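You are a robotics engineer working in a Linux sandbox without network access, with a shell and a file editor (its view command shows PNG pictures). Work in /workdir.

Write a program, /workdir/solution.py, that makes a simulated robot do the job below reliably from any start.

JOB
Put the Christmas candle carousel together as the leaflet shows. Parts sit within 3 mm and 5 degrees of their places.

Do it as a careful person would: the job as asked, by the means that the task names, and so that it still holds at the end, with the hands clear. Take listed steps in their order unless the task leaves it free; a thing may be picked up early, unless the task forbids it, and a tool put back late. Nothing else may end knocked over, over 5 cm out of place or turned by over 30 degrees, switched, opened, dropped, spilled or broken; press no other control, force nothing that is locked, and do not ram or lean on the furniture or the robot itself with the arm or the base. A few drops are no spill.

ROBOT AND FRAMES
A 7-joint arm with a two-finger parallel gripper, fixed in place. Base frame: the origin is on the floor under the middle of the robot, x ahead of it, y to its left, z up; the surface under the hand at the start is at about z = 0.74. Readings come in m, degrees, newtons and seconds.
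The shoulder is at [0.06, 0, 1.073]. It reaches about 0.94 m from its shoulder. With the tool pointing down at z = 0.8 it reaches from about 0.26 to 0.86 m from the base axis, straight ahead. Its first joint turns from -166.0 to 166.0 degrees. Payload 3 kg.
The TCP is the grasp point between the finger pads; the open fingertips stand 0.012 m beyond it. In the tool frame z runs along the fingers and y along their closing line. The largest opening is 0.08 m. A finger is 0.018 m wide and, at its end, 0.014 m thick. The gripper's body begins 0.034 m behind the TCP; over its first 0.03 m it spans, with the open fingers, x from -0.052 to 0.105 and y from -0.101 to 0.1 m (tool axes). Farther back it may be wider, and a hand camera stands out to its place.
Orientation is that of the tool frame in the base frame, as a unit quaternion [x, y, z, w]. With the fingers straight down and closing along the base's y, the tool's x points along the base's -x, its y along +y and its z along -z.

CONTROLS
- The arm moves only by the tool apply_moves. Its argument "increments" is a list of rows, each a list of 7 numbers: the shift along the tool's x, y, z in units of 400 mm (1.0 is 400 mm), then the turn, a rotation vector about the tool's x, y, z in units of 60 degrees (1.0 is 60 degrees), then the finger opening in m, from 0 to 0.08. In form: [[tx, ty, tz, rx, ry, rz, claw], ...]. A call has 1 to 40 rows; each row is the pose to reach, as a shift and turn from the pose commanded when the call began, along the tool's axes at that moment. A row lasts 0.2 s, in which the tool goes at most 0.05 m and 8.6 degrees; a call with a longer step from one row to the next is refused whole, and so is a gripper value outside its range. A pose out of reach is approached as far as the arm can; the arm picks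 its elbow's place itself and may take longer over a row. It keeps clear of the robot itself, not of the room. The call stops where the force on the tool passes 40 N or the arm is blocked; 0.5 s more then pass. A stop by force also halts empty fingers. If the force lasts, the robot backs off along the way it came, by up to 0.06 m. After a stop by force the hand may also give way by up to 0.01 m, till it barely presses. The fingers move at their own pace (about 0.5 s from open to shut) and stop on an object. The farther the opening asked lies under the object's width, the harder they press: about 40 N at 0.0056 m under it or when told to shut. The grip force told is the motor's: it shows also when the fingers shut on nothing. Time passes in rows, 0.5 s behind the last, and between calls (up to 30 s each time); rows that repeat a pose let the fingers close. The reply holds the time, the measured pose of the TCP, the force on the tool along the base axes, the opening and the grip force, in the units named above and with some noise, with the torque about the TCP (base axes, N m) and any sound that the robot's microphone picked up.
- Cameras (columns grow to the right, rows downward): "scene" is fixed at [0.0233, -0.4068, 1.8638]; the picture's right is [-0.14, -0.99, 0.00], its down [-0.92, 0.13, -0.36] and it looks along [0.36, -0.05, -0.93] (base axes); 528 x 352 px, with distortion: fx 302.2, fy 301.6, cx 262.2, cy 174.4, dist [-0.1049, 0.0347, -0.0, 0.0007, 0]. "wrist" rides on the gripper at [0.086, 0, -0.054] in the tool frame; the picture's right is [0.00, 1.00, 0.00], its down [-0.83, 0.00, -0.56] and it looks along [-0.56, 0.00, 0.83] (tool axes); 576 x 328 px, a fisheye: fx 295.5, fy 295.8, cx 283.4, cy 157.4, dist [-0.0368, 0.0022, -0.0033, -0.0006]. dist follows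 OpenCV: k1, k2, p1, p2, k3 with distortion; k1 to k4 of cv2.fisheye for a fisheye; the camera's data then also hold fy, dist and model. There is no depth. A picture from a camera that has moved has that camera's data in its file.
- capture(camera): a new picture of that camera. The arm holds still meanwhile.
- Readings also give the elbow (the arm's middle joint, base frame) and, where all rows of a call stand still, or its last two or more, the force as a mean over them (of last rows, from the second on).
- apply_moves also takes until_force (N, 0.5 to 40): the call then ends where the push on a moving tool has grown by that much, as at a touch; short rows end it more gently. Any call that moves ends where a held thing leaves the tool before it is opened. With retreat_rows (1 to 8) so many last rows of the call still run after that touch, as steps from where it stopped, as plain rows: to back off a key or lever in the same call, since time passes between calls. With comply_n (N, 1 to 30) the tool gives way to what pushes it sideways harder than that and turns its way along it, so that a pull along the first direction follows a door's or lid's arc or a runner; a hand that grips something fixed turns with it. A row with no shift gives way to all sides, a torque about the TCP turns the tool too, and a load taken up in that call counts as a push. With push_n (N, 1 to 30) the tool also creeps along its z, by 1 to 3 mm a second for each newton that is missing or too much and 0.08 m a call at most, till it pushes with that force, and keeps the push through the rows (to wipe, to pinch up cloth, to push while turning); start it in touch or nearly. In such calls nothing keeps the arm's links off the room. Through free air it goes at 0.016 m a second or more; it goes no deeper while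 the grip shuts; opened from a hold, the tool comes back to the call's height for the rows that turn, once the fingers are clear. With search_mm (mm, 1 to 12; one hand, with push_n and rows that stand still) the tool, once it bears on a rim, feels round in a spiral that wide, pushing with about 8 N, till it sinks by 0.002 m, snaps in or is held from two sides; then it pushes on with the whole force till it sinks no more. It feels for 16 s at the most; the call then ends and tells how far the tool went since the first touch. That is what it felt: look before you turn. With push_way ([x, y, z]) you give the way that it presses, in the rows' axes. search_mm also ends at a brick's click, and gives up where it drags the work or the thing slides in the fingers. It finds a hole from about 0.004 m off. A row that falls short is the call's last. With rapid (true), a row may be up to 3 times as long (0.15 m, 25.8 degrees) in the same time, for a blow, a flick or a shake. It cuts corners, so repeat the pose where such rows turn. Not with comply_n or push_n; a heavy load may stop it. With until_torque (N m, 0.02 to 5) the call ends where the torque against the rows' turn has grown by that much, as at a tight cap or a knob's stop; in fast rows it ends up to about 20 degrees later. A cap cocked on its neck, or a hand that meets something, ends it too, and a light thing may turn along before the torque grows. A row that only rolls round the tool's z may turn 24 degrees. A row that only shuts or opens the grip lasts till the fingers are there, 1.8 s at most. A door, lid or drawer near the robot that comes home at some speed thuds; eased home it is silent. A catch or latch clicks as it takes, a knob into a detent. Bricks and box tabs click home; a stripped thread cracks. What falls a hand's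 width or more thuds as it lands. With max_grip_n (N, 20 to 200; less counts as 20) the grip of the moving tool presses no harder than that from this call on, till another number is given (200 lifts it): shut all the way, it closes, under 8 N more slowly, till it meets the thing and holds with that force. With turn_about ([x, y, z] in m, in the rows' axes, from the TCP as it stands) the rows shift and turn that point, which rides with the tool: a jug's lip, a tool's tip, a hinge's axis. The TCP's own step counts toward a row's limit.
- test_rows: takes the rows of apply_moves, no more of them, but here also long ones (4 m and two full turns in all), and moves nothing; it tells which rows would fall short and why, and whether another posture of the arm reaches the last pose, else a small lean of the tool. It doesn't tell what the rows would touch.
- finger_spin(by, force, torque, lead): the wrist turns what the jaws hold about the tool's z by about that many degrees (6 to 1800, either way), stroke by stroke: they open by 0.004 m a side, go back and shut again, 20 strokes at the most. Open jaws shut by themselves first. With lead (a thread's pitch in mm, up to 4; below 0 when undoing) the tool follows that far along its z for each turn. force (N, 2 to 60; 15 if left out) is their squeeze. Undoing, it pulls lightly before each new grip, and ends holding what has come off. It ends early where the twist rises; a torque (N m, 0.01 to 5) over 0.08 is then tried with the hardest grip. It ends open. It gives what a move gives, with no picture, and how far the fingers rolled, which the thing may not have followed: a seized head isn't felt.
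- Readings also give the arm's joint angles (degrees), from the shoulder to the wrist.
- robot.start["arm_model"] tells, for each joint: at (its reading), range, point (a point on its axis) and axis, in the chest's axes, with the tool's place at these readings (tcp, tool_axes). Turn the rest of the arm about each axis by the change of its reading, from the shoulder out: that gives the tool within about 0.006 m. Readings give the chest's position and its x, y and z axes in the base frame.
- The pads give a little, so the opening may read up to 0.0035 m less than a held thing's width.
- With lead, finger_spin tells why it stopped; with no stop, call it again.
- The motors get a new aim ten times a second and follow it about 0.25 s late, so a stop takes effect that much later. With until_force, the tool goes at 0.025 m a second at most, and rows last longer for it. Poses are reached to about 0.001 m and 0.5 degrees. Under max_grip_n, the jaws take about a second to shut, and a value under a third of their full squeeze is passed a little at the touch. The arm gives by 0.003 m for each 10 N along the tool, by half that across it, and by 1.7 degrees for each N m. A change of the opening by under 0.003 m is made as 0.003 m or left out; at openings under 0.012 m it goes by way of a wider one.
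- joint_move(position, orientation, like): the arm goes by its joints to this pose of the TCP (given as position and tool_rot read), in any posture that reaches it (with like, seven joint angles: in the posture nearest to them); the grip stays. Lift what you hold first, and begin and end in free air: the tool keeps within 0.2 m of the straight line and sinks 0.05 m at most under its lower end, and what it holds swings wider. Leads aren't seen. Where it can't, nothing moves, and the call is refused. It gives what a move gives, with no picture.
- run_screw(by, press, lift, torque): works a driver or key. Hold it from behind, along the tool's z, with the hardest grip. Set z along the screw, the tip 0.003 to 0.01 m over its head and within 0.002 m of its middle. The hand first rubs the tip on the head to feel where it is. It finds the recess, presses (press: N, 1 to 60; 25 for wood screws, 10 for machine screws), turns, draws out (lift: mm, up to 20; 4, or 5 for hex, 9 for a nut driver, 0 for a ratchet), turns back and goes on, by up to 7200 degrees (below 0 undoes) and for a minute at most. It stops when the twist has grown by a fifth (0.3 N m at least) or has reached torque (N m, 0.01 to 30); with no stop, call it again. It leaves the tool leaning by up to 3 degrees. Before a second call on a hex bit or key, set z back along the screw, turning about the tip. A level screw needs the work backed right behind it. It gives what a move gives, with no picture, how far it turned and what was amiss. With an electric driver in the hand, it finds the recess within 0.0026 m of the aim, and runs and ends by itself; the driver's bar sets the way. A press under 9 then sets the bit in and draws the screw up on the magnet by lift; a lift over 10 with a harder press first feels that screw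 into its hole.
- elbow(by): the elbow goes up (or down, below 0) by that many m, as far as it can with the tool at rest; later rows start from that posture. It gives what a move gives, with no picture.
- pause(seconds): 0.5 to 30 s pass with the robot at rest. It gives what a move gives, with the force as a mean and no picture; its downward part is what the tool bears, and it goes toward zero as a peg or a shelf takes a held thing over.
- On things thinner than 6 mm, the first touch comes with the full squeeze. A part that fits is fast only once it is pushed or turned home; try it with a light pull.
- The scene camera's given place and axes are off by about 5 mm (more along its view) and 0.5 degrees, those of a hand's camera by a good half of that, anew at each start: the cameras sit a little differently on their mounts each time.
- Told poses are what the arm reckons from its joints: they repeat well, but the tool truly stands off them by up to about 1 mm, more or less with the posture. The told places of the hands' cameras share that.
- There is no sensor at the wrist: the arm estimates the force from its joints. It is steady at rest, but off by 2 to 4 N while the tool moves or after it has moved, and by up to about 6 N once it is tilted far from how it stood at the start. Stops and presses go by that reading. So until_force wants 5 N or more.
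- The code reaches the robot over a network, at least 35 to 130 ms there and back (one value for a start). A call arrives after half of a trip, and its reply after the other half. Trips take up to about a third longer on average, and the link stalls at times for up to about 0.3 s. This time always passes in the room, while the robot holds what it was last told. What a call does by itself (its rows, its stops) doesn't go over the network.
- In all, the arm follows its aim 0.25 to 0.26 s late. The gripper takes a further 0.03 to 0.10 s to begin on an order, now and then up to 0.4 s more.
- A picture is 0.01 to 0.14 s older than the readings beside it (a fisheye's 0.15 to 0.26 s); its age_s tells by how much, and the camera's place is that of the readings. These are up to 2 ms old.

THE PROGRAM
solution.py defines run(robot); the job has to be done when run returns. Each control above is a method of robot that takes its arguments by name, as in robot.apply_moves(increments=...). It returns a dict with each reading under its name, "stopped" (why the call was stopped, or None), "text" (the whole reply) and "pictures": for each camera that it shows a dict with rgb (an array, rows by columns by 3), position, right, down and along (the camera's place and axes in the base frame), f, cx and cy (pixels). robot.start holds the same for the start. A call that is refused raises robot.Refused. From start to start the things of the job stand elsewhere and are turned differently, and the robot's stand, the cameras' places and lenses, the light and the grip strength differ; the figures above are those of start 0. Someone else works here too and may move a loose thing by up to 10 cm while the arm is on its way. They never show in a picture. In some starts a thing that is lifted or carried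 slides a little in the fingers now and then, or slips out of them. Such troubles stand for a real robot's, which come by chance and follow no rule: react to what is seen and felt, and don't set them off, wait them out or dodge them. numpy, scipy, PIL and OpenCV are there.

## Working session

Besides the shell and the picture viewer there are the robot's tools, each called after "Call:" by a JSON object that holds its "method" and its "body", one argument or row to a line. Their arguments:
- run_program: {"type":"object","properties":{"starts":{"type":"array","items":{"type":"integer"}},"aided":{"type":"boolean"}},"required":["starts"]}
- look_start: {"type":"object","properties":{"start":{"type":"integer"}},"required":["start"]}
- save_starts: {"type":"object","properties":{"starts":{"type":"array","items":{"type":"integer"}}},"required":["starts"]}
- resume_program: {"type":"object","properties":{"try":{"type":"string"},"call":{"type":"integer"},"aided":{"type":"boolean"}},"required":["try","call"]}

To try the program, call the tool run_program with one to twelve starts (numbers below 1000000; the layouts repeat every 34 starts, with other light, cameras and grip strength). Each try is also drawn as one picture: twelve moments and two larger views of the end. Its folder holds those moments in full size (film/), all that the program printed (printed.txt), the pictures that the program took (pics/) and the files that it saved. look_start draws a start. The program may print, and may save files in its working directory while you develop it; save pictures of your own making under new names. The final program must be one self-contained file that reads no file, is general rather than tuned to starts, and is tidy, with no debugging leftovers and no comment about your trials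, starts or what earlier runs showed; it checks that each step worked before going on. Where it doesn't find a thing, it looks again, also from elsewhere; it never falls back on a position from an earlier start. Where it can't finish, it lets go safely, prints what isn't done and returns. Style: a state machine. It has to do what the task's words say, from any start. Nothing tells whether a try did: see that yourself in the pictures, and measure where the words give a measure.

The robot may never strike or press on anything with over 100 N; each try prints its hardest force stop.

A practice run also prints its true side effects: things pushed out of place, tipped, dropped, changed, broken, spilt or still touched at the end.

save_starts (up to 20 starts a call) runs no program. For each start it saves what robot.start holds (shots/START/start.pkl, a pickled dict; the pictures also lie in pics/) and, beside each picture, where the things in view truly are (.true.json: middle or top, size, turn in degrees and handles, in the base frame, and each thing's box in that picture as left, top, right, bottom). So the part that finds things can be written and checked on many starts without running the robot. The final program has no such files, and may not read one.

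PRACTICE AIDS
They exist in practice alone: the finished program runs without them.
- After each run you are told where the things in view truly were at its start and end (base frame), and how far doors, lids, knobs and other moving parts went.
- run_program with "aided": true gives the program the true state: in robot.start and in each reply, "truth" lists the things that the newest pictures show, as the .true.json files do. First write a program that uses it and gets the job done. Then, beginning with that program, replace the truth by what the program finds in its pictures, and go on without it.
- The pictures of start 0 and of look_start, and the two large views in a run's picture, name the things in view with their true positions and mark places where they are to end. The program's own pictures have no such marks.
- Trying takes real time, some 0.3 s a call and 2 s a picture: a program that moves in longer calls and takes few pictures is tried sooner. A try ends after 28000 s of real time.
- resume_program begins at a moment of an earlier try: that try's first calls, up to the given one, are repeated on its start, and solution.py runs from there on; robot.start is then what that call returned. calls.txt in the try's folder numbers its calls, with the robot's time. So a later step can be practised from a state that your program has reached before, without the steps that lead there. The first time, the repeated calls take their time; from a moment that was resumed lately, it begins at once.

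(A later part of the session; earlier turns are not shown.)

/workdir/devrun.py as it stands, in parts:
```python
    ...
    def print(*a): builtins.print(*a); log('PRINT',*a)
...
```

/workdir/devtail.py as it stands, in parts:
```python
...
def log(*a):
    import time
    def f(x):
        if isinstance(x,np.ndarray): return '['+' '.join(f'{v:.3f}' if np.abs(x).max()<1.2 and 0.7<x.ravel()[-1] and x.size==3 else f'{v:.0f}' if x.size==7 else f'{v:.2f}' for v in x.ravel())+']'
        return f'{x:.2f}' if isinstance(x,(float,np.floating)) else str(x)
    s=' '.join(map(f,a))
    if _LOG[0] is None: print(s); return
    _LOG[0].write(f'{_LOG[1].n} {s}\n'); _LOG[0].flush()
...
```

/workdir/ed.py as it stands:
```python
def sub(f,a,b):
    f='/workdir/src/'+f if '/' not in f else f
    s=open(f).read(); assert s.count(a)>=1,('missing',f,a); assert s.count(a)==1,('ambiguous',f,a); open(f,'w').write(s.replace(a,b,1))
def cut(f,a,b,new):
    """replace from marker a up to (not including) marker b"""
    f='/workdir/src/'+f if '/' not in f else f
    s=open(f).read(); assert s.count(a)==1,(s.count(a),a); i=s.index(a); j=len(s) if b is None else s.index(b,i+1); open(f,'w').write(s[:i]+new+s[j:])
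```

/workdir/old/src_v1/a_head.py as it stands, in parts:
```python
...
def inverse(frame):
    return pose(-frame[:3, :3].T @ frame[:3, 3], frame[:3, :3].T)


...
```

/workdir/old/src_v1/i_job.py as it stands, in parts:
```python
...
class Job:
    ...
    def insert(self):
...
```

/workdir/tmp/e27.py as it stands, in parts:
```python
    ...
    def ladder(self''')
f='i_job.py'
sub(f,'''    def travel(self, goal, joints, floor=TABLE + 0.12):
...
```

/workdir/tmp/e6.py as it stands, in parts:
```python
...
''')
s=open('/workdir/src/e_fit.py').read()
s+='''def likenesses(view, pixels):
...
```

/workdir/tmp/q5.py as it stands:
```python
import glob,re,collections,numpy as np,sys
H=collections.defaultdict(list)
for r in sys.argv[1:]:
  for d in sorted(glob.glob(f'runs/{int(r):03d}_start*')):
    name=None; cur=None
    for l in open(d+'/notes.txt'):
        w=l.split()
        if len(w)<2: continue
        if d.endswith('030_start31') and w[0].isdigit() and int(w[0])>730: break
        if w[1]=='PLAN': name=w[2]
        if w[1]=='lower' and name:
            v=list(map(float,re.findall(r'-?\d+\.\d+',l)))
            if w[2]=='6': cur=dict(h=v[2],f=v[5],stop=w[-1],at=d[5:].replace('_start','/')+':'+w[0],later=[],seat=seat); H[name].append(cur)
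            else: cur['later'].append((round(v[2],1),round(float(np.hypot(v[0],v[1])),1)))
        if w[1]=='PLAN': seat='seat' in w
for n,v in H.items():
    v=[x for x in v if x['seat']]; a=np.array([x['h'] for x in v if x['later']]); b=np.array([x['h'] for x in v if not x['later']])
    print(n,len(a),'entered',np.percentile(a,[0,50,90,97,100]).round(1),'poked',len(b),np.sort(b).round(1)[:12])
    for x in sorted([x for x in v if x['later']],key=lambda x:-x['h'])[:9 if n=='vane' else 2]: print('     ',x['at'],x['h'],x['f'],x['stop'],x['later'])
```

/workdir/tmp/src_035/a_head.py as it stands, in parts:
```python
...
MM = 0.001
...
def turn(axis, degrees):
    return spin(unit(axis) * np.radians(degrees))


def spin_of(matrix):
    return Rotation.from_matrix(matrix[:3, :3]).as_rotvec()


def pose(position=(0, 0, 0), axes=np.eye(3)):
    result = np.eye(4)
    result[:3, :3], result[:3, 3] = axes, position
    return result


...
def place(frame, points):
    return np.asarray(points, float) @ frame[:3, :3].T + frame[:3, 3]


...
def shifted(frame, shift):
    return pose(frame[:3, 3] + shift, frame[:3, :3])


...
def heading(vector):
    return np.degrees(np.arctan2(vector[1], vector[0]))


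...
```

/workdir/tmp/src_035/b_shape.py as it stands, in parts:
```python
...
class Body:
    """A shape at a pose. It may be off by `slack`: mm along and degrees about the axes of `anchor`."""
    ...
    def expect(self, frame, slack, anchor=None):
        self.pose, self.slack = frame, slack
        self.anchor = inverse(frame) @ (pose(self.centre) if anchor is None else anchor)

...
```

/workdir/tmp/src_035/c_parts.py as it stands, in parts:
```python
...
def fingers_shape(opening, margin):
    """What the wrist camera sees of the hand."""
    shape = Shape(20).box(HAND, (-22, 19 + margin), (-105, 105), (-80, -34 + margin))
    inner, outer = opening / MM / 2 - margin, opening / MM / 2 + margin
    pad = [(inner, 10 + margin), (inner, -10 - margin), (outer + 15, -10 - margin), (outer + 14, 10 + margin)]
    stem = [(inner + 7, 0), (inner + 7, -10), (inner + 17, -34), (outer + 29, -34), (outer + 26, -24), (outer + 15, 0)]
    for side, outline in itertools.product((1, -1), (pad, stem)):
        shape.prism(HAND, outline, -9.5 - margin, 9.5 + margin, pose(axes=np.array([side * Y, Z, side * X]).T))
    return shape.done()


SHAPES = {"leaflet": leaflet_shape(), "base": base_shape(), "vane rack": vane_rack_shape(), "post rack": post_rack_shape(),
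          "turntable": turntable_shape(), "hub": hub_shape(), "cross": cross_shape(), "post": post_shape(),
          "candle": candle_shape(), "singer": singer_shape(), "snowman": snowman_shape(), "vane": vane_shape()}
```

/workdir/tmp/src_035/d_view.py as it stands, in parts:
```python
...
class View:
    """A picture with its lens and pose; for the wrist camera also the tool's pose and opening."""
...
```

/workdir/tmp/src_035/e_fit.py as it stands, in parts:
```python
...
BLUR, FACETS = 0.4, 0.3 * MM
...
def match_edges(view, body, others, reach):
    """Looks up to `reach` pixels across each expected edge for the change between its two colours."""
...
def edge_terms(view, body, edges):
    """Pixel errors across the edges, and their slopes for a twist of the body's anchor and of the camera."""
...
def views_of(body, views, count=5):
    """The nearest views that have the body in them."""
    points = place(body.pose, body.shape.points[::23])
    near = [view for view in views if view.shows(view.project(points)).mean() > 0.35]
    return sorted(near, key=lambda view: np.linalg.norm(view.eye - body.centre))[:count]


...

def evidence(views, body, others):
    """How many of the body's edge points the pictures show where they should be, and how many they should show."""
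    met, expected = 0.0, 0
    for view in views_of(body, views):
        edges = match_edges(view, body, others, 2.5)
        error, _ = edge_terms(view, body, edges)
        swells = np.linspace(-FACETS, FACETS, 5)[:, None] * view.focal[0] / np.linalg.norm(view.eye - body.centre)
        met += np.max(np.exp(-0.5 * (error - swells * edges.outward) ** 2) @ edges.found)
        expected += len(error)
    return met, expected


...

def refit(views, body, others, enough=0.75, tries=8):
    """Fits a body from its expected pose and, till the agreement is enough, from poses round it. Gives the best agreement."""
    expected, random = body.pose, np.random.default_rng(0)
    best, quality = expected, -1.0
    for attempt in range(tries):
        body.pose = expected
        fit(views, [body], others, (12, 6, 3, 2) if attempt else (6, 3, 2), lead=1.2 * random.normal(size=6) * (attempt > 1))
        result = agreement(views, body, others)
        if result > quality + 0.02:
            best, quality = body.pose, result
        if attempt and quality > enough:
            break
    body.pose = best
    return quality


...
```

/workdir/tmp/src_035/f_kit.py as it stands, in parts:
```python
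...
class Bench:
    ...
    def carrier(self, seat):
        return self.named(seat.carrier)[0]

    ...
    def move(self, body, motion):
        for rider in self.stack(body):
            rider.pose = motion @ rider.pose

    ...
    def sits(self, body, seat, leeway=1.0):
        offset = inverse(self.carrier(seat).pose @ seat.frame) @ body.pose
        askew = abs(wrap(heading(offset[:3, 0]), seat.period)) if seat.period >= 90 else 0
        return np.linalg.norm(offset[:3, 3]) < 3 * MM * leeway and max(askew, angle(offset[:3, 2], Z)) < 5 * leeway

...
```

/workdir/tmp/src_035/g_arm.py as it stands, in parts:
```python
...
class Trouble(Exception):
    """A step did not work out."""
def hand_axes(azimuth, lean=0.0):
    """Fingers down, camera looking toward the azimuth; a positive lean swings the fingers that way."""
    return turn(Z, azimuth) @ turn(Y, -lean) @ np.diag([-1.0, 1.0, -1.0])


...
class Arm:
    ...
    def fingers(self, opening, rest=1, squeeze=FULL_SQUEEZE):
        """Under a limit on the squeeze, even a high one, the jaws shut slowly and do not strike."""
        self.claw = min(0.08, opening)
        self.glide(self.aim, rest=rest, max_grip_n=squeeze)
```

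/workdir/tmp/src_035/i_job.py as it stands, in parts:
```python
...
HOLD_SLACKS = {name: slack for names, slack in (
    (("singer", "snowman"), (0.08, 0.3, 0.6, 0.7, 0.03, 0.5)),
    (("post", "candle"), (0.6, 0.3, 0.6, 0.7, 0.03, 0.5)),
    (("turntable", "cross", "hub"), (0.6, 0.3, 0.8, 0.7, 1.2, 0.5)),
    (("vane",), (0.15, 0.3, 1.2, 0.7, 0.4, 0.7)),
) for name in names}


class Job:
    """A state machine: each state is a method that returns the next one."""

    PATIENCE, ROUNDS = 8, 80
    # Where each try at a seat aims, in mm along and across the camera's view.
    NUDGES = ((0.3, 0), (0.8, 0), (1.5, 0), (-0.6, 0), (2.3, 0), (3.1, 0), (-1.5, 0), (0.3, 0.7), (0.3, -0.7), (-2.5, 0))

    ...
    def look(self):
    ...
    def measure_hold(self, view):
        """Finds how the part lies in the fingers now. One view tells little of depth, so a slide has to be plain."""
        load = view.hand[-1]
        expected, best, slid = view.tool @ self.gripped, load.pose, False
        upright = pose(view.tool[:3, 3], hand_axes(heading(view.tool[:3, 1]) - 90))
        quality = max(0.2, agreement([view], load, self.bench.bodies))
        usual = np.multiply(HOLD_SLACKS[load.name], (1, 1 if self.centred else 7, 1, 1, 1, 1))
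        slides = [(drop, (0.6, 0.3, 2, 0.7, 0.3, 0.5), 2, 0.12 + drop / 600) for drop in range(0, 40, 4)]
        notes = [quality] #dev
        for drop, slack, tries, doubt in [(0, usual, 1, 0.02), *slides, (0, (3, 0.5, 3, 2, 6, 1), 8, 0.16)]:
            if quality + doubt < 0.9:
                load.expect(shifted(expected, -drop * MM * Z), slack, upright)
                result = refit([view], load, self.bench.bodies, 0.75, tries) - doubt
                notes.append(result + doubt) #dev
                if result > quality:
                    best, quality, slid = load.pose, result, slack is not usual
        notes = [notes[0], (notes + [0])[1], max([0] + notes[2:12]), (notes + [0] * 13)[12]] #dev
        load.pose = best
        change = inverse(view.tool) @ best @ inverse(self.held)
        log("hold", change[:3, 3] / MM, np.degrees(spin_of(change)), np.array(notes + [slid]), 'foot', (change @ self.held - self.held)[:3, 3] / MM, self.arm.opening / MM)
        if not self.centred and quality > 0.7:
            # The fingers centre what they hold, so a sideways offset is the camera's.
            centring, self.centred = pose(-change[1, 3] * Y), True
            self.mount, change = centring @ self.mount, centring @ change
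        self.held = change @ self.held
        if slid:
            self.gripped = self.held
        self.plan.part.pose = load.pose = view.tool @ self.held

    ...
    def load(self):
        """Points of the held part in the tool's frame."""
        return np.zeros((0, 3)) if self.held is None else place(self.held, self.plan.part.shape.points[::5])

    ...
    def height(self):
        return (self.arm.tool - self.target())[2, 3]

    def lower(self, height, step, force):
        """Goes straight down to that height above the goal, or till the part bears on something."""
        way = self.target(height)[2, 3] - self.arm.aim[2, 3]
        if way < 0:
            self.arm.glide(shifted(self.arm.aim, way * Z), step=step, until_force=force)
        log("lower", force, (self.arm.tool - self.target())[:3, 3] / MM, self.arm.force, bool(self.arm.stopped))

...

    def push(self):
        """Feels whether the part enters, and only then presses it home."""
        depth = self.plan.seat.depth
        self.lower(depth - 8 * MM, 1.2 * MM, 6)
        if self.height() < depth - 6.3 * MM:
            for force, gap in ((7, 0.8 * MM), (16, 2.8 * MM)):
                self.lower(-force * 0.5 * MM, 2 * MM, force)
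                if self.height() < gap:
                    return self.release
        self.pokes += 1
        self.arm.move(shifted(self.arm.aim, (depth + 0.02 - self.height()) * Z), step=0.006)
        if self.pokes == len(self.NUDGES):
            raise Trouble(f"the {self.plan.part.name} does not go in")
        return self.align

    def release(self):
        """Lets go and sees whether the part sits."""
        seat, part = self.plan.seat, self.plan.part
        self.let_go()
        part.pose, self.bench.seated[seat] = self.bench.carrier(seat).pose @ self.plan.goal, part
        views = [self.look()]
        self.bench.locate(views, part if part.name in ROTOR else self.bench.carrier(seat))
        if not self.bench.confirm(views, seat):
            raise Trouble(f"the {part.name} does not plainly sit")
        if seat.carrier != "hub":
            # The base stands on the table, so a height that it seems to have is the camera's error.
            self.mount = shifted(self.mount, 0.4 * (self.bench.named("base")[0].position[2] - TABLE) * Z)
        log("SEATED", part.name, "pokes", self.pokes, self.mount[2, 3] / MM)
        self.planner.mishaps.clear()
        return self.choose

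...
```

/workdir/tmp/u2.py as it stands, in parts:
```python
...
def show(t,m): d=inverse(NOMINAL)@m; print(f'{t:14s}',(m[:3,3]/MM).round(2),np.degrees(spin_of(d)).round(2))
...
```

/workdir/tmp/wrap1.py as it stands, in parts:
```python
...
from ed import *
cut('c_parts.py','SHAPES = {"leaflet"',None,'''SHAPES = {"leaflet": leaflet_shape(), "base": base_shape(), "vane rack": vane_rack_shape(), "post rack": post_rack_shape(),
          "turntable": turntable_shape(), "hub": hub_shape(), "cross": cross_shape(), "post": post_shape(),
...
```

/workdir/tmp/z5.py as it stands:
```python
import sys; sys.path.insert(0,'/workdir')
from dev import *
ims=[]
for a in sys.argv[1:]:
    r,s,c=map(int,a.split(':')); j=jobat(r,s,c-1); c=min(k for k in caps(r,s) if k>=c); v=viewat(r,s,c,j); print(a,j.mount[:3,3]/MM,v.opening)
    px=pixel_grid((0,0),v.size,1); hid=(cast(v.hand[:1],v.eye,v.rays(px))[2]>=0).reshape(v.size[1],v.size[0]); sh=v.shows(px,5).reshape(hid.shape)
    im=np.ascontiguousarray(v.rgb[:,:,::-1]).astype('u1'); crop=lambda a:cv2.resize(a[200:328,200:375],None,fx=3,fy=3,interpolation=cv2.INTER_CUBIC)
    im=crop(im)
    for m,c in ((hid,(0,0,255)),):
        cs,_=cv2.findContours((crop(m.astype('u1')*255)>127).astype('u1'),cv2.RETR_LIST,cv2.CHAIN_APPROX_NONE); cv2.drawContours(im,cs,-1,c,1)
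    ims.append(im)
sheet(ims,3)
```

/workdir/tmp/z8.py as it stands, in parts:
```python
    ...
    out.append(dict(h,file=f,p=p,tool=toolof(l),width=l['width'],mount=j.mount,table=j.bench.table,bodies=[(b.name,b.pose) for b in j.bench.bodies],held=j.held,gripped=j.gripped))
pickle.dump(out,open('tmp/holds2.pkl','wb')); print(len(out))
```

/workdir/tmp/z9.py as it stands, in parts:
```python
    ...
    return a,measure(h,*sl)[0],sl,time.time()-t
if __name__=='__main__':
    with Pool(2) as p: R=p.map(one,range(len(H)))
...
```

View /workdir/tmp/a.png

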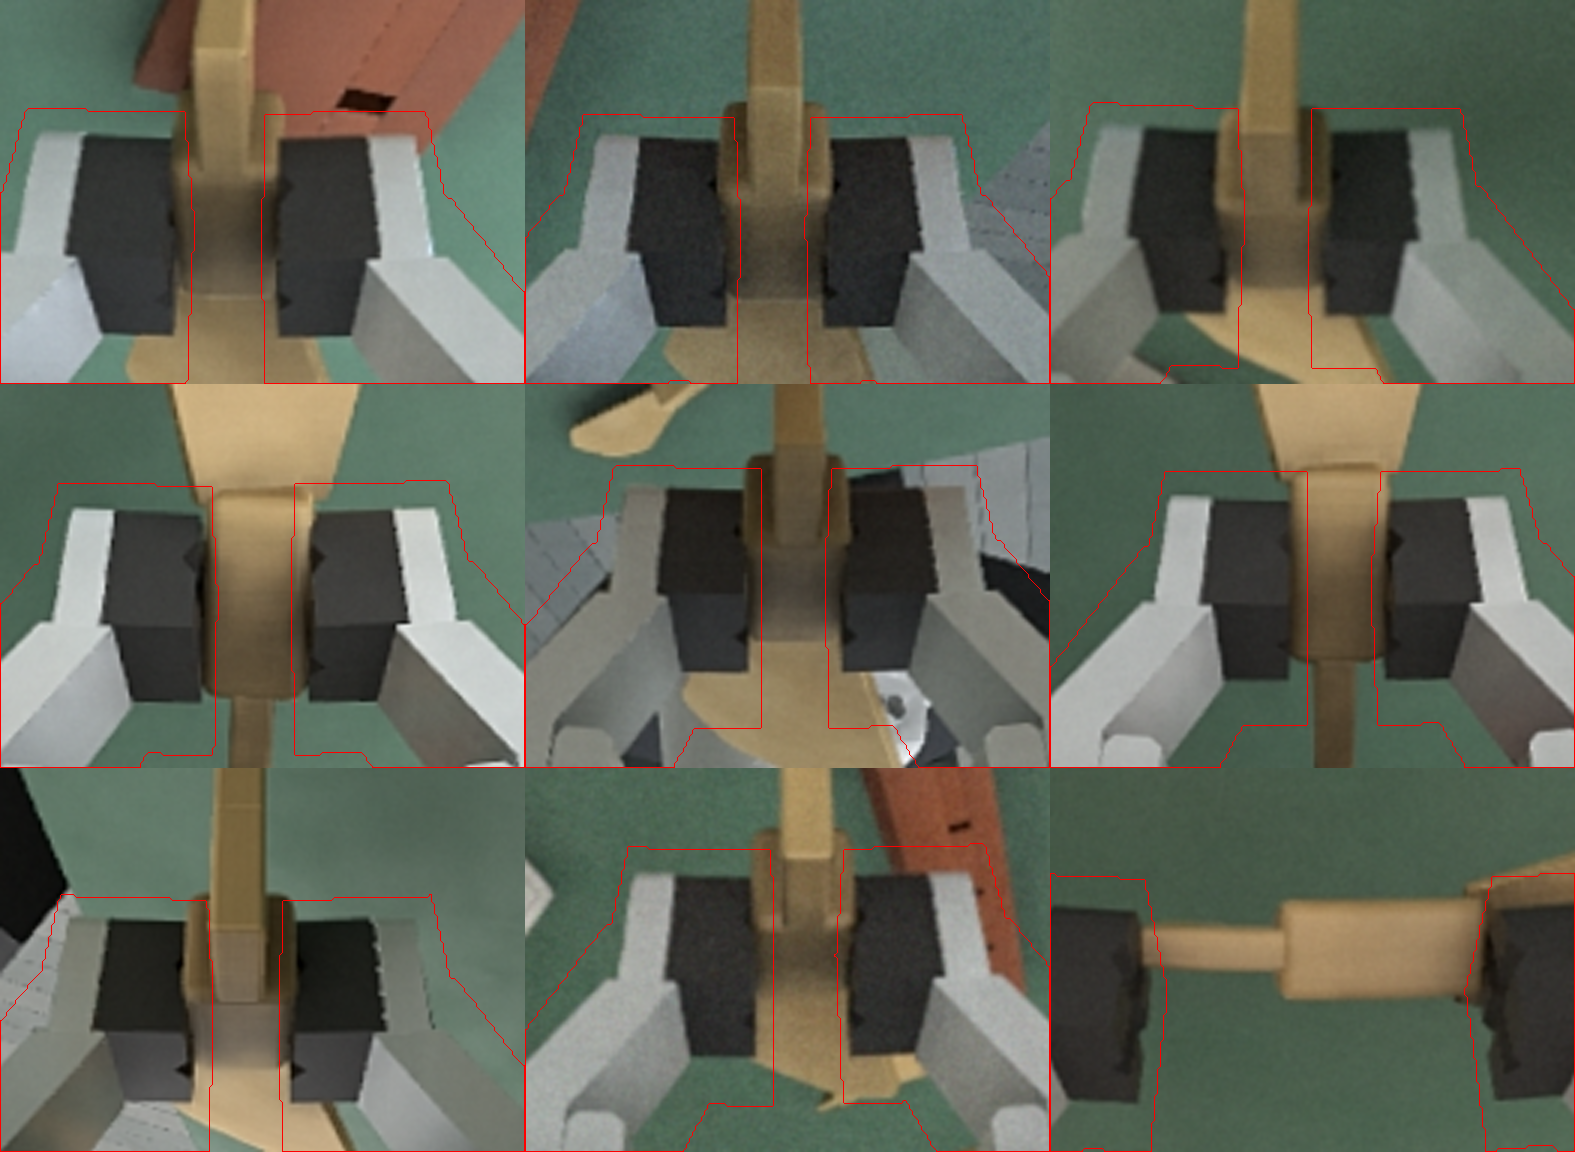

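```bash
cd /workdir && python3 - <<'E'
from ed import *
sub('c_parts.py','''    pad = [(inner, 10 + margin), (inner, -10 - margin), (outer + 15, -10 - margin), (outer + 14, 10 + margin)]''',
'''    pad = [(inner, 10 + margin), (inner, -5.5 - margin), (outer + 15, -5.5 - margin), (outer + 14, 10 + margin)]''')
E
cat > tmp/z10.py <<'E'
"""all hypotheses on cached vane holds"""
import sys; sys.path.insert(0,'/workdir')
from dev import *
import dev, types
from multiprocessing import Pool
H=pickle.load(open('tmp/holds2.pkl','rb'))
FOOT=np.array([0,0,-16*MM])
def quals(v,b,others):
    e=match_edges(v,b,others,2.5); err,_=edge_terms(v,b,e)
    sw=np.linspace(-FACETS,FACETS,5)[:,None]*v.focal[0]/np.linalg.norm(v.eye-b.centre)
    m=np.exp(-0.5*(err-sw*e.outward)**2)*e.found; m=m[m.sum(1).argmax()]; w=e.normals[:,1]**2
    return m.sum(),len(m),m@w,w.sum()
def hyps(h,drop=0,pitch=0,ahead=0):
    T=h['tool']; v=View(dict(h['p'],rgb=cv2.imread(h['file'])[:,:,::-1]),T@h['mount'],T,h['width'],1.5,h['table'])
    bodies=[Body(n,SHAPES[n],p) for n,p in h['bodies']]
    un=inverse(pose(T[:3,:3].T@(-drop*MM*Z)-ahead*MM*X,turn(Y,pitch)))
    g=un@h['gripped']; load=Body('vane',SHAPES['vane'],T@un@h['held']); v.hand.append(load)
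    up=pose(T[:3,3],hand_axes(heading(T[:3,1])-90)); out=[]
    def rec(kind):
        e=inverse(T@h['gripped'])@load.pose; f=inverse(up)@load.pose@inverse(T@g)@up
        out.append([kind,*((place(e,FOOT)-FOOT)/MM),np.degrees(spin_of(e))[1],*quals(v,load,bodies),*(f[:3,3]/MM),np.degrees(spin_of(f))[1]])
    rec(0)
    load.expect(T@g,HOLD_SLACKS['vane'],up); refit([v],load,bodies,0.75,1); rec(1)
    for p in (0,-4,4,-8,8,-12,12,-17,17):
        load.expect(T@pose(axes=turn(Y,p))@g,(0.4,0.3,1.5,0.7,2,0.7),up); refit([v],load,bodies,0.75,1); rec(2)
    return np.array(out)
def one(i):
    h=H[i]; rng=np.random.default_rng(i)
    if h['pokes']: return hyps(h),None,None
    sl=(rng.uniform(0,3),rng.uniform(3,14)*rng.choice([1,1,-1]),rng.normal()*0.4)
    return hyps(h),hyps(h,*sl),sl
if __name__=='__main__':
    with Pool(2) as p: R=p.map(one,range(len(H)))
    pickle.dump(R,open('tmp/z10.pkl','wb'))
E
cat > tmp/z11.py <<'E'
import pickle,numpy as np
H=pickle.load(open('tmp/holds2.pkl','rb')); R=pickle.load(open('tmp/z10.pkl','rb'))
def pick(a,w,d,k):
    q=(a[:,5]+w*a[:,7])/(a[:,6]+6+w*a[:,8]); q=q-np.array([0,0.02,d])[a[:,0].astype(int)]-(a[:,0]==2)*k*((a[:,9]/0.6)**2+(a[:,11]/2)**2)
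    return a[q.argmax()]
for w in (0,2,5,12):
  for d in (0.04,0.08,0.12,0.18):
   for k in (0,0.01):
    s=f'w {w} d {d} k {k}'
    for n in (0,1):
        a=np.array([pick(r[n],w,d,k) for r,h in zip(R,H) if h['pokes']==0])
        s+=f" | used {np.mean(a[:,0]==2):.2f} x {np.median(a[:,1]):.2f} {np.percentile(np.abs(a[:,1]),[50,90]).round(2)} p {np.percentile(np.abs(a[:,4]),[50,90,100]).round(1)} bad {np.sum((np.abs(a[:,1])>1.5)|(np.abs(a[:,4])>3.5))} {np.sum(np.abs(a[:,4])>5)}"
    print(s)
E
export OMP_NUM_THREADS=1; time python3 tmp/z10.py; python3 tmp/z11.py; python3 tmp/z5.py 28:104:669 30:40:614 31:136:640 31:140:796 31:145:671 36:174:721 >/dev/null
```

```text
w 0 d 0.04 k 0 | used 0.23 x 0.24 [0.47 1.76] p [0.9 3.2 7.7] bad 17 4 | used 0.86 x 0.37 [0.79 2.38] p [ 1.3  4.3 11.8] bad 24 10
w 0 d 0.04 k 0.01 | used 0.10 x 0.22 [0.41 1.55] p [0.7 3.1 7.7] bad 13 4 | used 0.74 x 0.41 [0.79 3.23] p [ 1.7  6.4 11.8] bad 28 15
w 0 d 0.08 k 0 | used 0.04 x 0.22 [0.4  1.32] p [0.6 2.9 6.8] bad 10 3 | used 0.66 x 0.45 [0.89 3.64] p [ 1.8  7.4 12.9] bad 31 17
w 0 d 0.08 k 0.01 | used 0.03 x 0.22 [0.39 1.32] p [0.6 2.9 6.8] bad 10 3 | used 0.58 x 0.48 [0.79 4.48] p [ 1.7  8.7 12.9] bad 34 22
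w 0 d 0.12 k 0 | used 0.01 x 0.22 [0.36 1.19] p [0.6 2.4 6.8] bad 8 1 | used 0.56 x 0.49 [0.96 4.43] p [ 1.9  8.5 12.9] bad 37 23
w 0 d 0.12 k 0.01 | used 0.01 x 0.22 [0.36 1.19] p [0.6 2.4 6.8] bad 8 1 | used 0.48 x 0.63 [1.16 5.22] p [ 2.1  9.3 13.8] bad 45 29
w 0 d 0.18 k 0 | used 0.01 x 0.22 [0.36 1.19] p [0.6 2.4 6.8] bad 8 1 | used 0.31 x 1.16 [1.59 6.27] p [ 3.4 11.7 13.8] bad 61 43
w 0 d 0.18 k 0.01 | used 0.01 x 0.22 [0.36 1.19] p [0.6 2.4 6.8] bad 8 1 | used 0.26 x 1.23 [1.87 6.36] p [ 3.7 11.9 13.8] bad 65 47
w 2 d 0.04 k 0 | used 0.28 x 0.22 [0.43 1.67] p [0.6 3.2 6.8] bad 16 3 | used 0.95 x 0.30 [0.62 1.65] p [0.8 3.6 7.3] bad 17 5
w 2 d 0.04 k 0.01 | used 0.12 x 0.22 [0.42 1.55] p [0.6 3.  6.8] bad 13 3 | used 0.92 x 0.29 [0.75 1.85] p [0.8 3.6 7.3] bad 18 7
w 2 d 0.08 k 0 | used 0.08 x 0.22 [0.41 1.32] p [0.6 2.9 6.8] bad 11 2 | used 0.78 x 0.35 [0.75 1.91] p [1.1 3.9 8.2] bad 21 7
w 2 d 0.08 k 0.01 | used 0.04 x 0.22 [0.36 1.29] p [0.6 2.4 6.8] bad 9 2 | used 0.73 x 0.38 [0.77 2.38] p [ 1.2  4.1 11.8] bad 23 10
w 2 d 0.12 k 0 | used 0.02 x 0.22 [0.36 1.27] p [0.6 2.4 6.8] bad 9 2 | used 0.70 x 0.38 [0.77 2.56] p [ 1.3  4.8 11.8] bad 26 11
w 2 d 0.12 k 0.01 | used 0.02 x 0.22 [0.36 1.27] p [0.6 2.4 6.8] bad 9 2 | used 0.63 x 0.41 [0.79 3.64] p [ 1.3  7.3 11.8] bad 31 17
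w 2 d 0.18 k 0 | used 0.02 x 0.22 [0.36 1.27] p [0.6 2.4 6.8] bad 9 2 | used 0.56 x 0.48 [0.93 4.43] p [ 1.8  8.5 13.6] bad 35 21
w 2 d 0.18 k 0.01 | used 0.02 x 0.22 [0.36 1.27] p [0.6 2.4 6.8] bad 9 2 | used 0.50 x 0.49 [1.   4.83] p [ 1.9  9.  13.6] bad 40 26
w 5 d 0.04 k 0 | used 0.32 x 0.22 [0.42 1.55] p [0.6 3.1 6.8] bad 14 2 | used 0.95 x 0.26 [0.62 1.73] p [0.8 3.6 7.3] bad 18 5
w 5 d 0.04 k 0.01 | used 0.16 x 0.22 [0.42 1.47] p [0.5 3.  6.8] bad 12 2 | used 0.92 x 0.26 [0.63 1.85] p [0.7 3.6 7.3] bad 18 6
w 5 d 0.08 k 0 | used 0.13 x 0.22 [0.42 1.43] p [0.5 3.  6.8] bad 11 2 | used 0.85 x 0.26 [0.63 1.87] p [0.8 3.7 7.4] bad 19 6
w 5 d 0.08 k 0.01 | used 0.06 x 0.22 [0.38 1.29] p [0.6 2.9 6.8] bad 10 2 | used 0.83 x 0.30 [0.65 1.87] p [0.9 3.7 7.4] bad 20 6
w 5 d 0.12 k 0 | used 0.05 x 0.22 [0.38 1.29] p [0.6 2.9 6.8] bad 10 2 | used 0.77 x 0.35 [0.77 2.38] p [ 1.1  4.1 11.8] bad 23 9
w 5 d 0.12 k 0.01 | used 0.03 x 0.22 [0.36 1.27] p [0.6 2.9 6.8] bad 9 2 | used 0.72 x 0.38 [0.77 2.38] p [ 1.2  4.1 11.8] bad 24 9
w 5 d 0.18 k 0 | used 0.02 x 0.22 [0.36 1.19] p [0.6 2.9 6.8] bad 9 2 | used 0.64 x 0.36 [0.77 2.8 ] p [ 1.3  5.8 13.6] bad 27 12
w 5 d 0.18 k 0.01 | used 0.02 x 0.22 [0.36 1.19] p [0.6 2.9 6.8] bad 9 2 | used 0.60 x 0.41 [0.82 3.64] p [ 1.3  7.4 13.6] bad 30 16
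w 12 d 0.04 k 0 | used 0.33 x 0.22 [0.41 1.67] p [0.5 3.1 6.7] bad 16 2 | used 0.96 x 0.23 [0.61 1.73] p [0.7 3.3 7. ] bad 17 4
w 12 d 0.04 k 0.01 | used 0.18 x 0.22 [0.41 1.36] p [0.6 3.  6.7] bad 11 2 | used 0.95 x 0.23 [0.62 1.73] p [0.7 3.6 8. ] bad 17 6
w 12 d 0.08 k 0 | used 0.16 x 0.22 [0.42 1.43] p [0.5 3.  6.7] bad 11 2 | used 0.89 x 0.24 [0.64 1.73] p [0.8 3.6 7.4] bad 18 5
w 12 d 0.08 k 0.01 | used 0.11 x 0.22 [0.4  1.42] p [0.5 3.  6.7] bad 11 2 | used 0.86 x 0.23 [0.64 1.73] p [0.8 3.7 8. ] bad 19 6
w 12 d 0.12 k 0 | used 0.10 x 0.22 [0.4  1.42] p [0.6 3.  6.7] bad 11 2 | used 0.83 x 0.26 [0.65 1.87] p [0.9 3.6 7.4] bad 19 5
w 12 d 0.12 k 0.01 | used 0.06 x 0.22 [0.36 1.29] p [0.6 2.9 6.7] bad 10 2 | used 0.77 x 0.28 [0.73 1.73] p [0.9 3.7 8. ] bad 19 5
w 12 d 0.18 k 0 | used 0.03 x 0.22 [0.36 1.27] p [0.6 2.9 6.7] bad 9 2 | used 0.72 x 0.34 [0.75 2.38] p [ 1.2  4.1 13.6] bad 23 9
w 12 d 0.18 k 0.01 | used 0.03 x 0.22 [0.36 1.27] p [0.6 2.9 6.7] bad 9 2 | used 0.66 x 0.34 [0.75 2.39] p [ 1.2  4.1 13.6] bad 25 10
real	1m6.567s
user	1m55.712s
sys	0m0.804s
```

View /workdir/tmp/a.png

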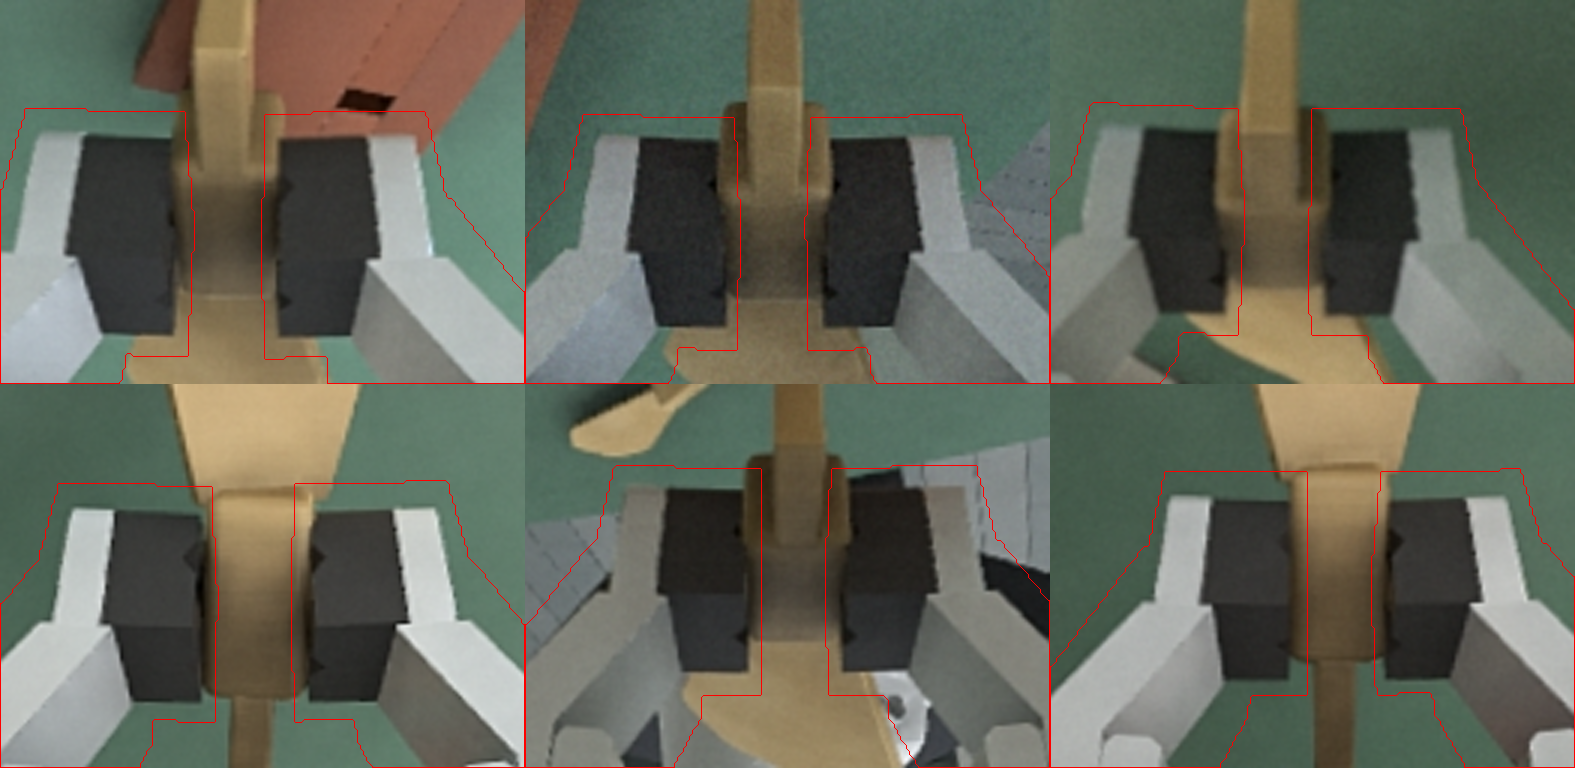

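```bash
cd /workdir && python3 - <<'E'
from ed import *
sub('c_parts.py','''[(inner + 7, 0), (inner + 7, -10), (inner + 17, -34),''','''[(inner + 9, 0), (inner + 9, -8), (inner + 20, -34),''')
cut('e_fit.py','def evidence(','def refit(','''def evidence(views, body, others, stress=0):
    """How many of the body's edge points the pictures show where they should be, and how many they should show.

    Points on edges that run level in the picture count `stress` times more."""
    met, expected = 0.0, 0
    for view in views_of(body, views):
        edges = match_edges(view, body, others, 2.5)
        error, _ = edge_terms(view, body, edges)
        weights = 1 + stress * edges.normals[:, 1] ** 2
        swells = np.linspace(-FACETS, FACETS, 5)[:, None] * view.focal[0] / np.linalg.norm(view.eye - body.centre)
        met += np.max(np.exp(-0.5 * (error - swells * edges.outward) ** 2) @ (weights * edges.found))
        expected += weights.sum()
    return met, expected


def agreement(views, body, others, stress=0):
    met, expected = evidence(views, body, others, stress)
    return met / (expected + 6)


''')
cut('i_job.py','''        quality = max(0.2, agreement([view], load, self.bench.bodies))''','''        load.pose = best
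''','''        usual = np.multiply(HOLD_SLACKS[load.name], (1, 1 if self.centred else 7, 1, 1, 1, 1))
        # A vane may tip round the closing line, and only its few short edges show that.
        slides, stress = (TIPPINGS + SLIDES, 8) if load.name == "vane" else (SLIDES, 0)
        quality = max(0.2, agreement([view], load, self.bench.bodies, stress))
        notes = [quality] #dev
        for motion, slack, tries, doubt in [Slide(pose(), usual, 1, 0.02), *slides]:
            if quality + doubt < 0.9:
                load.expect(upright @ motion @ inverse(upright) @ expected, slack, upright)
                refit([view], load, self.bench.bodies, 0.75, tries)
                result = agreement([view], load, self.bench.bodies, stress) - doubt
                notes.append(result + doubt) #dev
                if result > quality:
                    best, quality, slid = load.pose, result, slack is not usual
        notes = [notes[0], (notes + [0])[1], max([0] + notes[2:len(slides) + 1]), (notes + [0] * 33)[len(slides) + 1]] #dev
''')
sub('i_job.py',''') for name in names}

''',''') for name in names}

# Ways in which a part may have slid, in those axes, each with the gain in agreement that it takes to believe in it.
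Slide = namedtuple("Slide", "motion slack tries doubt")
TIPPINGS = [Slide(pose(axes=turn(Y, degrees)), (0.4, 0.3, 1.5, 0.7, 2, 0.7), 1, 0.1) for degrees in range(-16, 20, 4)]
SLIDES = [Slide(pose(-drop * MM * Z), (0.6, 0.3, 2, 0.7, 0.3, 0.5), 2, 0.12 + drop / 600) for drop in range(0, 40, 4)]
SLIDES += [Slide(pose(), (3, 0.5, 3, 2, 6, 1), 8, 0.16)]

''')
E
export OMP_NUM_THREADS=1; python3 tmp/z9.py; python3 tmp/q5.py 23 24 25 28 30 31 36 | grep -A9 "^vane"
```

```text
plain 111 median [ 0.26 -0.05  0.46 -0.35  0.8 ] |x| 50/90/max [0.42 1.37 4.77] |pitch| [0.6 2.9 6.8] |z| [0.8 2.1 3.1] bad 11
slid 111 median [ 0.24 -0.05  0.56 -0.46  0.8 ] |x| 50/90/max [0.61 1.55 3.79] |pitch| [0.7 3.3 5.6] |z| [0.9 2.2 3.5] bad 15
poked: 22:553/1(-0.5,1) 26:595/4(-0.1,1) 26:692/4(-0.7,2) 27:494/2(-1.2,2) 27:540/1(-1.0,2) 29:571/2(-1.1,2) 30:497/1(0.8,-1) 30:590/2(-0.8,3) 31:610/4(-1.7,3) 32:495/2(-1.0,2) 32:627/8(-1.1,2) 35:767/4(-0.9,2) 35:828/4(-0.7,1) 43:576/1(-1.6,3) 49:554/1(0.7,-2) 50:576/2(-0.0,-0) 50:622/1(2.4,-4) 50:660/2(0.5,-1) 39:601/2(-0.9,-1) 39:701/1(-2.0,4) 42:584/1(-0.1,-0) 52:532/1(1.9,-0) 53:543/3(0.2,-0) 59:660/1(0.1,-0) 67:615/2(0.5,-1) 96:605/2(-0.1,0) 96:714/1(-2.0,4) 96:752/2(1.1,-3) 103:656/2(0.1,-1) 104:612/4(0.4,-1) 107:675/1(-1.2,3) 113:727/-1(0.2,-1) 119:594/-1(0.1,-0) 5:549/-1(0.2,-0) 5:720/1(1.1,-2) 14:707/1(0.6,-1) 40:695/2(0.3,-1) 40:859/2(0.8,-2) 113:624/1(0.8,-1) 119:580/-1(0.4,-0) 120:674/1(1.3,-0) 140:755/1(0.4,-0) 145:653/6(0.8,2) 163:525/3(0.5,-0) 160:598/1(0.4,-0)
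time 1.8229229385788377
vane 358 entered [ 7.1  8.1  8.5  8.6 11.4] poked 87 [ 9.8 11.7 11.8 11.9 11.9 11.9 12.  12.  12.2 12.5 12.6 12.6]
      030/31:716 11.43 5.3 False [(-0.3, 2.6)]
      030/120:689 10.2 2.9 False [(0.2, 0.3)]
      025/52:547 9.47 4.9 False [(8.6, 0.7), (-1.1, 1.6)]
      031/157:523 8.83 3.0 False [(-0.6, 1.3)]
      023/55:669 8.8 1.9 False [(-0.2, 0.7)]
      031/148:617 8.77 0.3 False [(-0.8, 0.5)]
      024/36:611 8.76 0.7 False [(0.2, 1.3)]
      024/44:538 8.75 1.0 False [(0.6, 0.7)]
      025/51:649 8.75 2.4 False [(-3.1, 0.3)]
```

```bash
cd /workdir && cat >> tmp/q5.py <<'E'
print('HARD')
for n,v in H.items():
    v=[x for x in v if x['seat'] and len(x['later'])>1]; print('H',n,len(v),[(x['at'],x['h'],[a for a,b in x['later']]) for x in v][:14])
E
python3 tmp/q5.py 23 24 25 28 30 31 36 | grep "^H "
```

```text
H vane 8 [('024/47:573', 7.74, [0.8, -0.7]), ('025/52:547', 9.47, [8.6, -1.1]), ('031/140:673', 8.0, [2.9, -0.6]), ('031/140:831', 8.58, [0.9, -1.0]), ('031/143:596', 8.0, [0.8, -0.6]), ('031/145:708', 7.66, [1.4, -1.5]), ('031/145:922', 8.37, [1.1, -2.8]), ('031/159:547', 8.12, [3.9, -2.7])]
H turntable 1 [('025/52:111', 44.0, [2.9, -1.5])]
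H singer 2 [('024/44:217', 1.087, [0.9, 0.8]), ('030/40:214', 1.98, [2.0, 2.0])]
H snowman 1 [('023/24:127', 1.25, [0.8, 0.8])]
H post 1 [('024/48:215', 7.92, [1.4, 1.5, 1.2])]
H cross 0 []
H candle 13 [('023/23:427', 7.44, [0.9, 0.8]), ('023/30:419', 6.6, [1.4, 1.5, 1.3]), ('023/35:635', 7.0, [2.5, 2.4, 2.5]), ('023/43:440', 7.22, [1.0, 0.4]), ('024/46:456', 7.48, [1.1, 1.1]), ('024/49:416', 6.36, [1.0, 1.0]), ('025/39:458', 9.62, [9.6, 9.1, -1.4]), ('025/39:490', 6.85, [0.8, 0.7]), ('025/52:480', 6.77, [0.9, 0.9]), ('028/104:479', 7.23, [0.9, 0.9]), ('028/107:478', 6.94, [2.2, 1.9]), ('031/136:362', 7.02, [1.0, 0.7]), ('031/145:408', 7.57, [0.9, 0.9])]
H hub 23 [('023/23:456', 6.21, [1.4, 1.5, 1.4]), ('023/26:542', 6.24, [1.6, 1.4, -4.4]), ('023/30:449', 6.04, [1.1, 1.1]), ('023/32:445', 6.07, [1.1, 1.2]), ('023/55:496', 6.4, [1.2, 1.3]), ('024/34:476', 6.43, [0.9, 0.9]), ('024/45:474', 6.81, [1.3, 1.0]), ('024/48:478', 6.57, [1.2, 1.1]), ('024/49:475', 6.21, [1.0, 1.0]), ('025/37:563', 6.34, [1.3, 1.2]), ('025/38:524', 6.54, [1.1, 1.1]), ('025/39:519', 6.1, [1.3, 1.3]), ('025/51:504', 5.96, [1.2, 1.2]), ('025/52:509', 5.98, [0.9, 1.1])]
```

```bash
cd /workdir && python3 - <<'E'
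from ed import *
cut('i_job.py','''    def push(self):''','''    def release(self):''','''    def push(self):
        """Feels whether the part enters, and only then presses it home."""
        depth = self.plan.seat.depth
        self.lower(depth - 8 * MM, 1.2 * MM, 6)
        if self.height() < depth - 6.3 * MM:
            for force, gap in ((7, 0.8 * MM), (16, 2.8 * MM)):
                self.lower(-force * 0.5 * MM, 2 * MM, force)
                if self.height() < gap:
                    return self.verify if self.plan.part.name == "vane" else self.release
        return self.back_off

    def verify(self):
        """Sees whether the vane has gone in or has only tipped in the fingers."""
        self.measure_hold(self.look())
        off = inverse(self.bench.carrier(self.plan.seat).pose @ self.plan.goal) @ self.plan.part.pose #dev
        log("VERIFY", off[:3, 3] / MM, np.degrees(spin_of(off)))
        return self.release if self.bench.sits(self.plan.part, self.plan.seat, 2.6) else self.back_off

    def back_off(self):
        self.pokes += 1
        self.arm.move(shifted(self.arm.aim, (self.plan.seat.depth + 0.02 - self.height()) * Z), step=0.006)
        if self.pokes == len(self.NUDGES):
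            raise Trouble(f"the {self.plan.part.name} does not go in")
        return self.align

''')
E
python3 build.py
```

```text
2197 lines
```

Call:
{"method": "run_program", "body": {
  "starts": [195,197],
  "aided": true
}}

```text
start 195: the program ran to its end; ended at 1582 s after 860 calls; force stops 0; side effects: none; picture: runs/039_start195/film.png
truly, at the start (base frame, m): carousel base middle [0.713, 0.403, 0.777], turned 39.0 degrees; carousel turntable middle [0.635, 0.084, 0.814], turned -136.0 degrees; snowman figure middle [0.766, -0.046, 0.766], turned 138.0 degrees; carol singer figure middle [0.704, 0.023, 0.769], turned -91.0 degrees; carol singer figure middle [0.903, -0.017, 0.769], turned -78.0 degrees; carousel post middle [0.746, 0.194, 0.805], turned -42.0 degrees; small candle middle [0.709, 0.152, 0.782], turned -42.0 degrees; carousel post middle [0.784, 0.161, 0.805], turned -42.0 degrees; small candle middle [0.746, 0.119, 0.782], turned -42.0 degrees; carousel post middle [0.821, 0.127, 0.805], turned -42.0 degrees; small candle middle [0.783, 0.086, 0.782], turned -42.0 degrees; carousel post middle [0.858, 0.094, 0.805], turned -42.0 degrees; small candle middle [0.82, 0.052, 0.782], turned -42.0 degrees; carousel cross middle [0.303, 0.494, 0.745], turned 25.0 degrees; fan hub middle [0.557, 0.226, 0.751], turned 123.0 degrees; fan vane middle [0.404, 0.816, 0.747], turned -135.0 degrees
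truly, at the end (base frame, m): carousel base middle [0.661, 0.364, 0.777], turned 35.0 degrees; carousel turntable middle [0.661, 0.364, 0.836], turned 171.0 degrees; snowman figure middle [0.633, 0.352, 0.794], turned 55.0 degrees; carol singer figure middle [0.666, 0.393, 0.797], turned 76.0 degrees; carol singer figure middle [0.685, 0.345, 0.797], turned 12.0 degrees; carousel post middle [0.65, 0.302, 0.817], turned -130.0 degrees; small candle middle [0.729, 0.411, 0.794], turned 163.0 degrees; carousel post middle [0.723, 0.353, 0.817], turned -20.0 degrees; small candle middle [0.593, 0.317, 0.794], turned 170.0 degrees; carousel post middle [0.673, 0.425, 0.817], turned 5.0 degrees; carousel post middle [0.601, 0.375, 0.817], turned -55.0 degrees; small candle middle [0.708, 0.296, 0.794], turned 98.0 degrees; carousel cross middle [0.662, 0.363, 0.868], turned -55.0 degrees; fan hub middle [0.662, 0.364, 0.909], turned 96.0 degrees; fan vane middle [0.397, 0.815, 0.753], turned -126.0 degrees; fan vane middle [0.603, 0.391, 0.921], turned 156.0 degrees
choose: there is no way to handle the vane
choose: there is no way to handle the vane
choose: there is no way to handle the vane
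choose: there is no way to handle the vane
choose: there is no way to handle the vane
choose: there is no way to handle the vane
choose: there is no way to handle the vane
choose: there is no way to handle the vane
choose: there is no way to handle the vane
Not done: 1 x vane on the hub
seated 19 real 1917 cpu 370

start 197: the program ran to its end; ended at 1357 s after 785 calls; force stops 0; side effects: none; picture: runs/039_start197/film.png
truly, at the start (base frame, m): carousel base middle [0.419, 0.332, 0.777], turned -48.0 degrees; carousel turntable middle [0.473, 0.119, 0.814], turned -105.0 degrees; snowman figure middle [0.419, 0.039, 0.766], turned -139.0 degrees; carol singer figure middle [0.7, 0.284, 0.769], turned -93.0 degrees; carol singer figure middle [0.598, -0.094, 0.769], turned 80.0 degrees; carousel post middle [0.62, 0.245, 0.805], turned -55.0 degrees; small candle middle [0.574, 0.213, 0.782], turned -55.0 degrees; carousel post middle [0.648, 0.204, 0.805], turned -55.0 degrees; small candle middle [0.603, 0.172, 0.782], turned -55.0 degrees; carousel post middle [0.677, 0.164, 0.805], turned -55.0 degrees; small candle middle [0.631, 0.131, 0.782], turned -55.0 degrees; carousel post middle [0.706, 0.123, 0.805], turned -55.0 degrees; small candle middle [0.66, 0.09, 0.782], turned -55.0 degrees; carousel cross middle [0.026, 0.552, 0.745], turned 144.0 degrees; fan hub middle [0.523, 0.474, 0.751], turned 51.0 degrees; fan vane middle [0.199, 0.799, 0.747], turned 19.0 degrees
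truly, at the end (base frame, m): carousel base middle [0.419, 0.332, 0.777], turned -48.0 degrees; carousel turntable middle [0.419, 0.332, 0.836], turned 133.0 degrees; snowman figure middle [0.39, 0.341, 0.794], turned 26.0 degrees; carol singer figure middle [0.441, 0.352, 0.797], turned -155.0 degrees; carol singer figure middle [0.426, 0.303, 0.797], turned 7.0 degrees; carousel post middle [0.416, 0.27, 0.817], turned -33.0 degrees; small candle middle [0.357, 0.276, 0.794], turned -31.0 degrees; carousel post middle [0.357, 0.335, 0.817], turned 109.0 degrees; small candle middle [0.364, 0.394, 0.794], turned 77.0 degrees; carousel post middle [0.423, 0.394, 0.817], turned 18.0 degrees; small candle middle [0.474, 0.271, 0.794], turned -87.0 degrees; carousel cross middle [0.42, 0.332, 0.868], turned 42.0 degrees; fan hub middle [0.419, 0.332, 0.908], turned 55.0 degrees; fan vane middle [0.484, 0.326, 0.919], turned -5.0 degrees; fan vane middle [0.446, 0.273, 0.919], turned -65.0 degrees; fan vane middle [0.457, 0.385, 0.919], turned 55.0 degrees
approach: the hub is not where it was
pick: stopped in row 5: the held thing left the tool; the commanded pose is now the measured one
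recover: the vane has left the fingers
seated 20 real 1661 cpu 250
```

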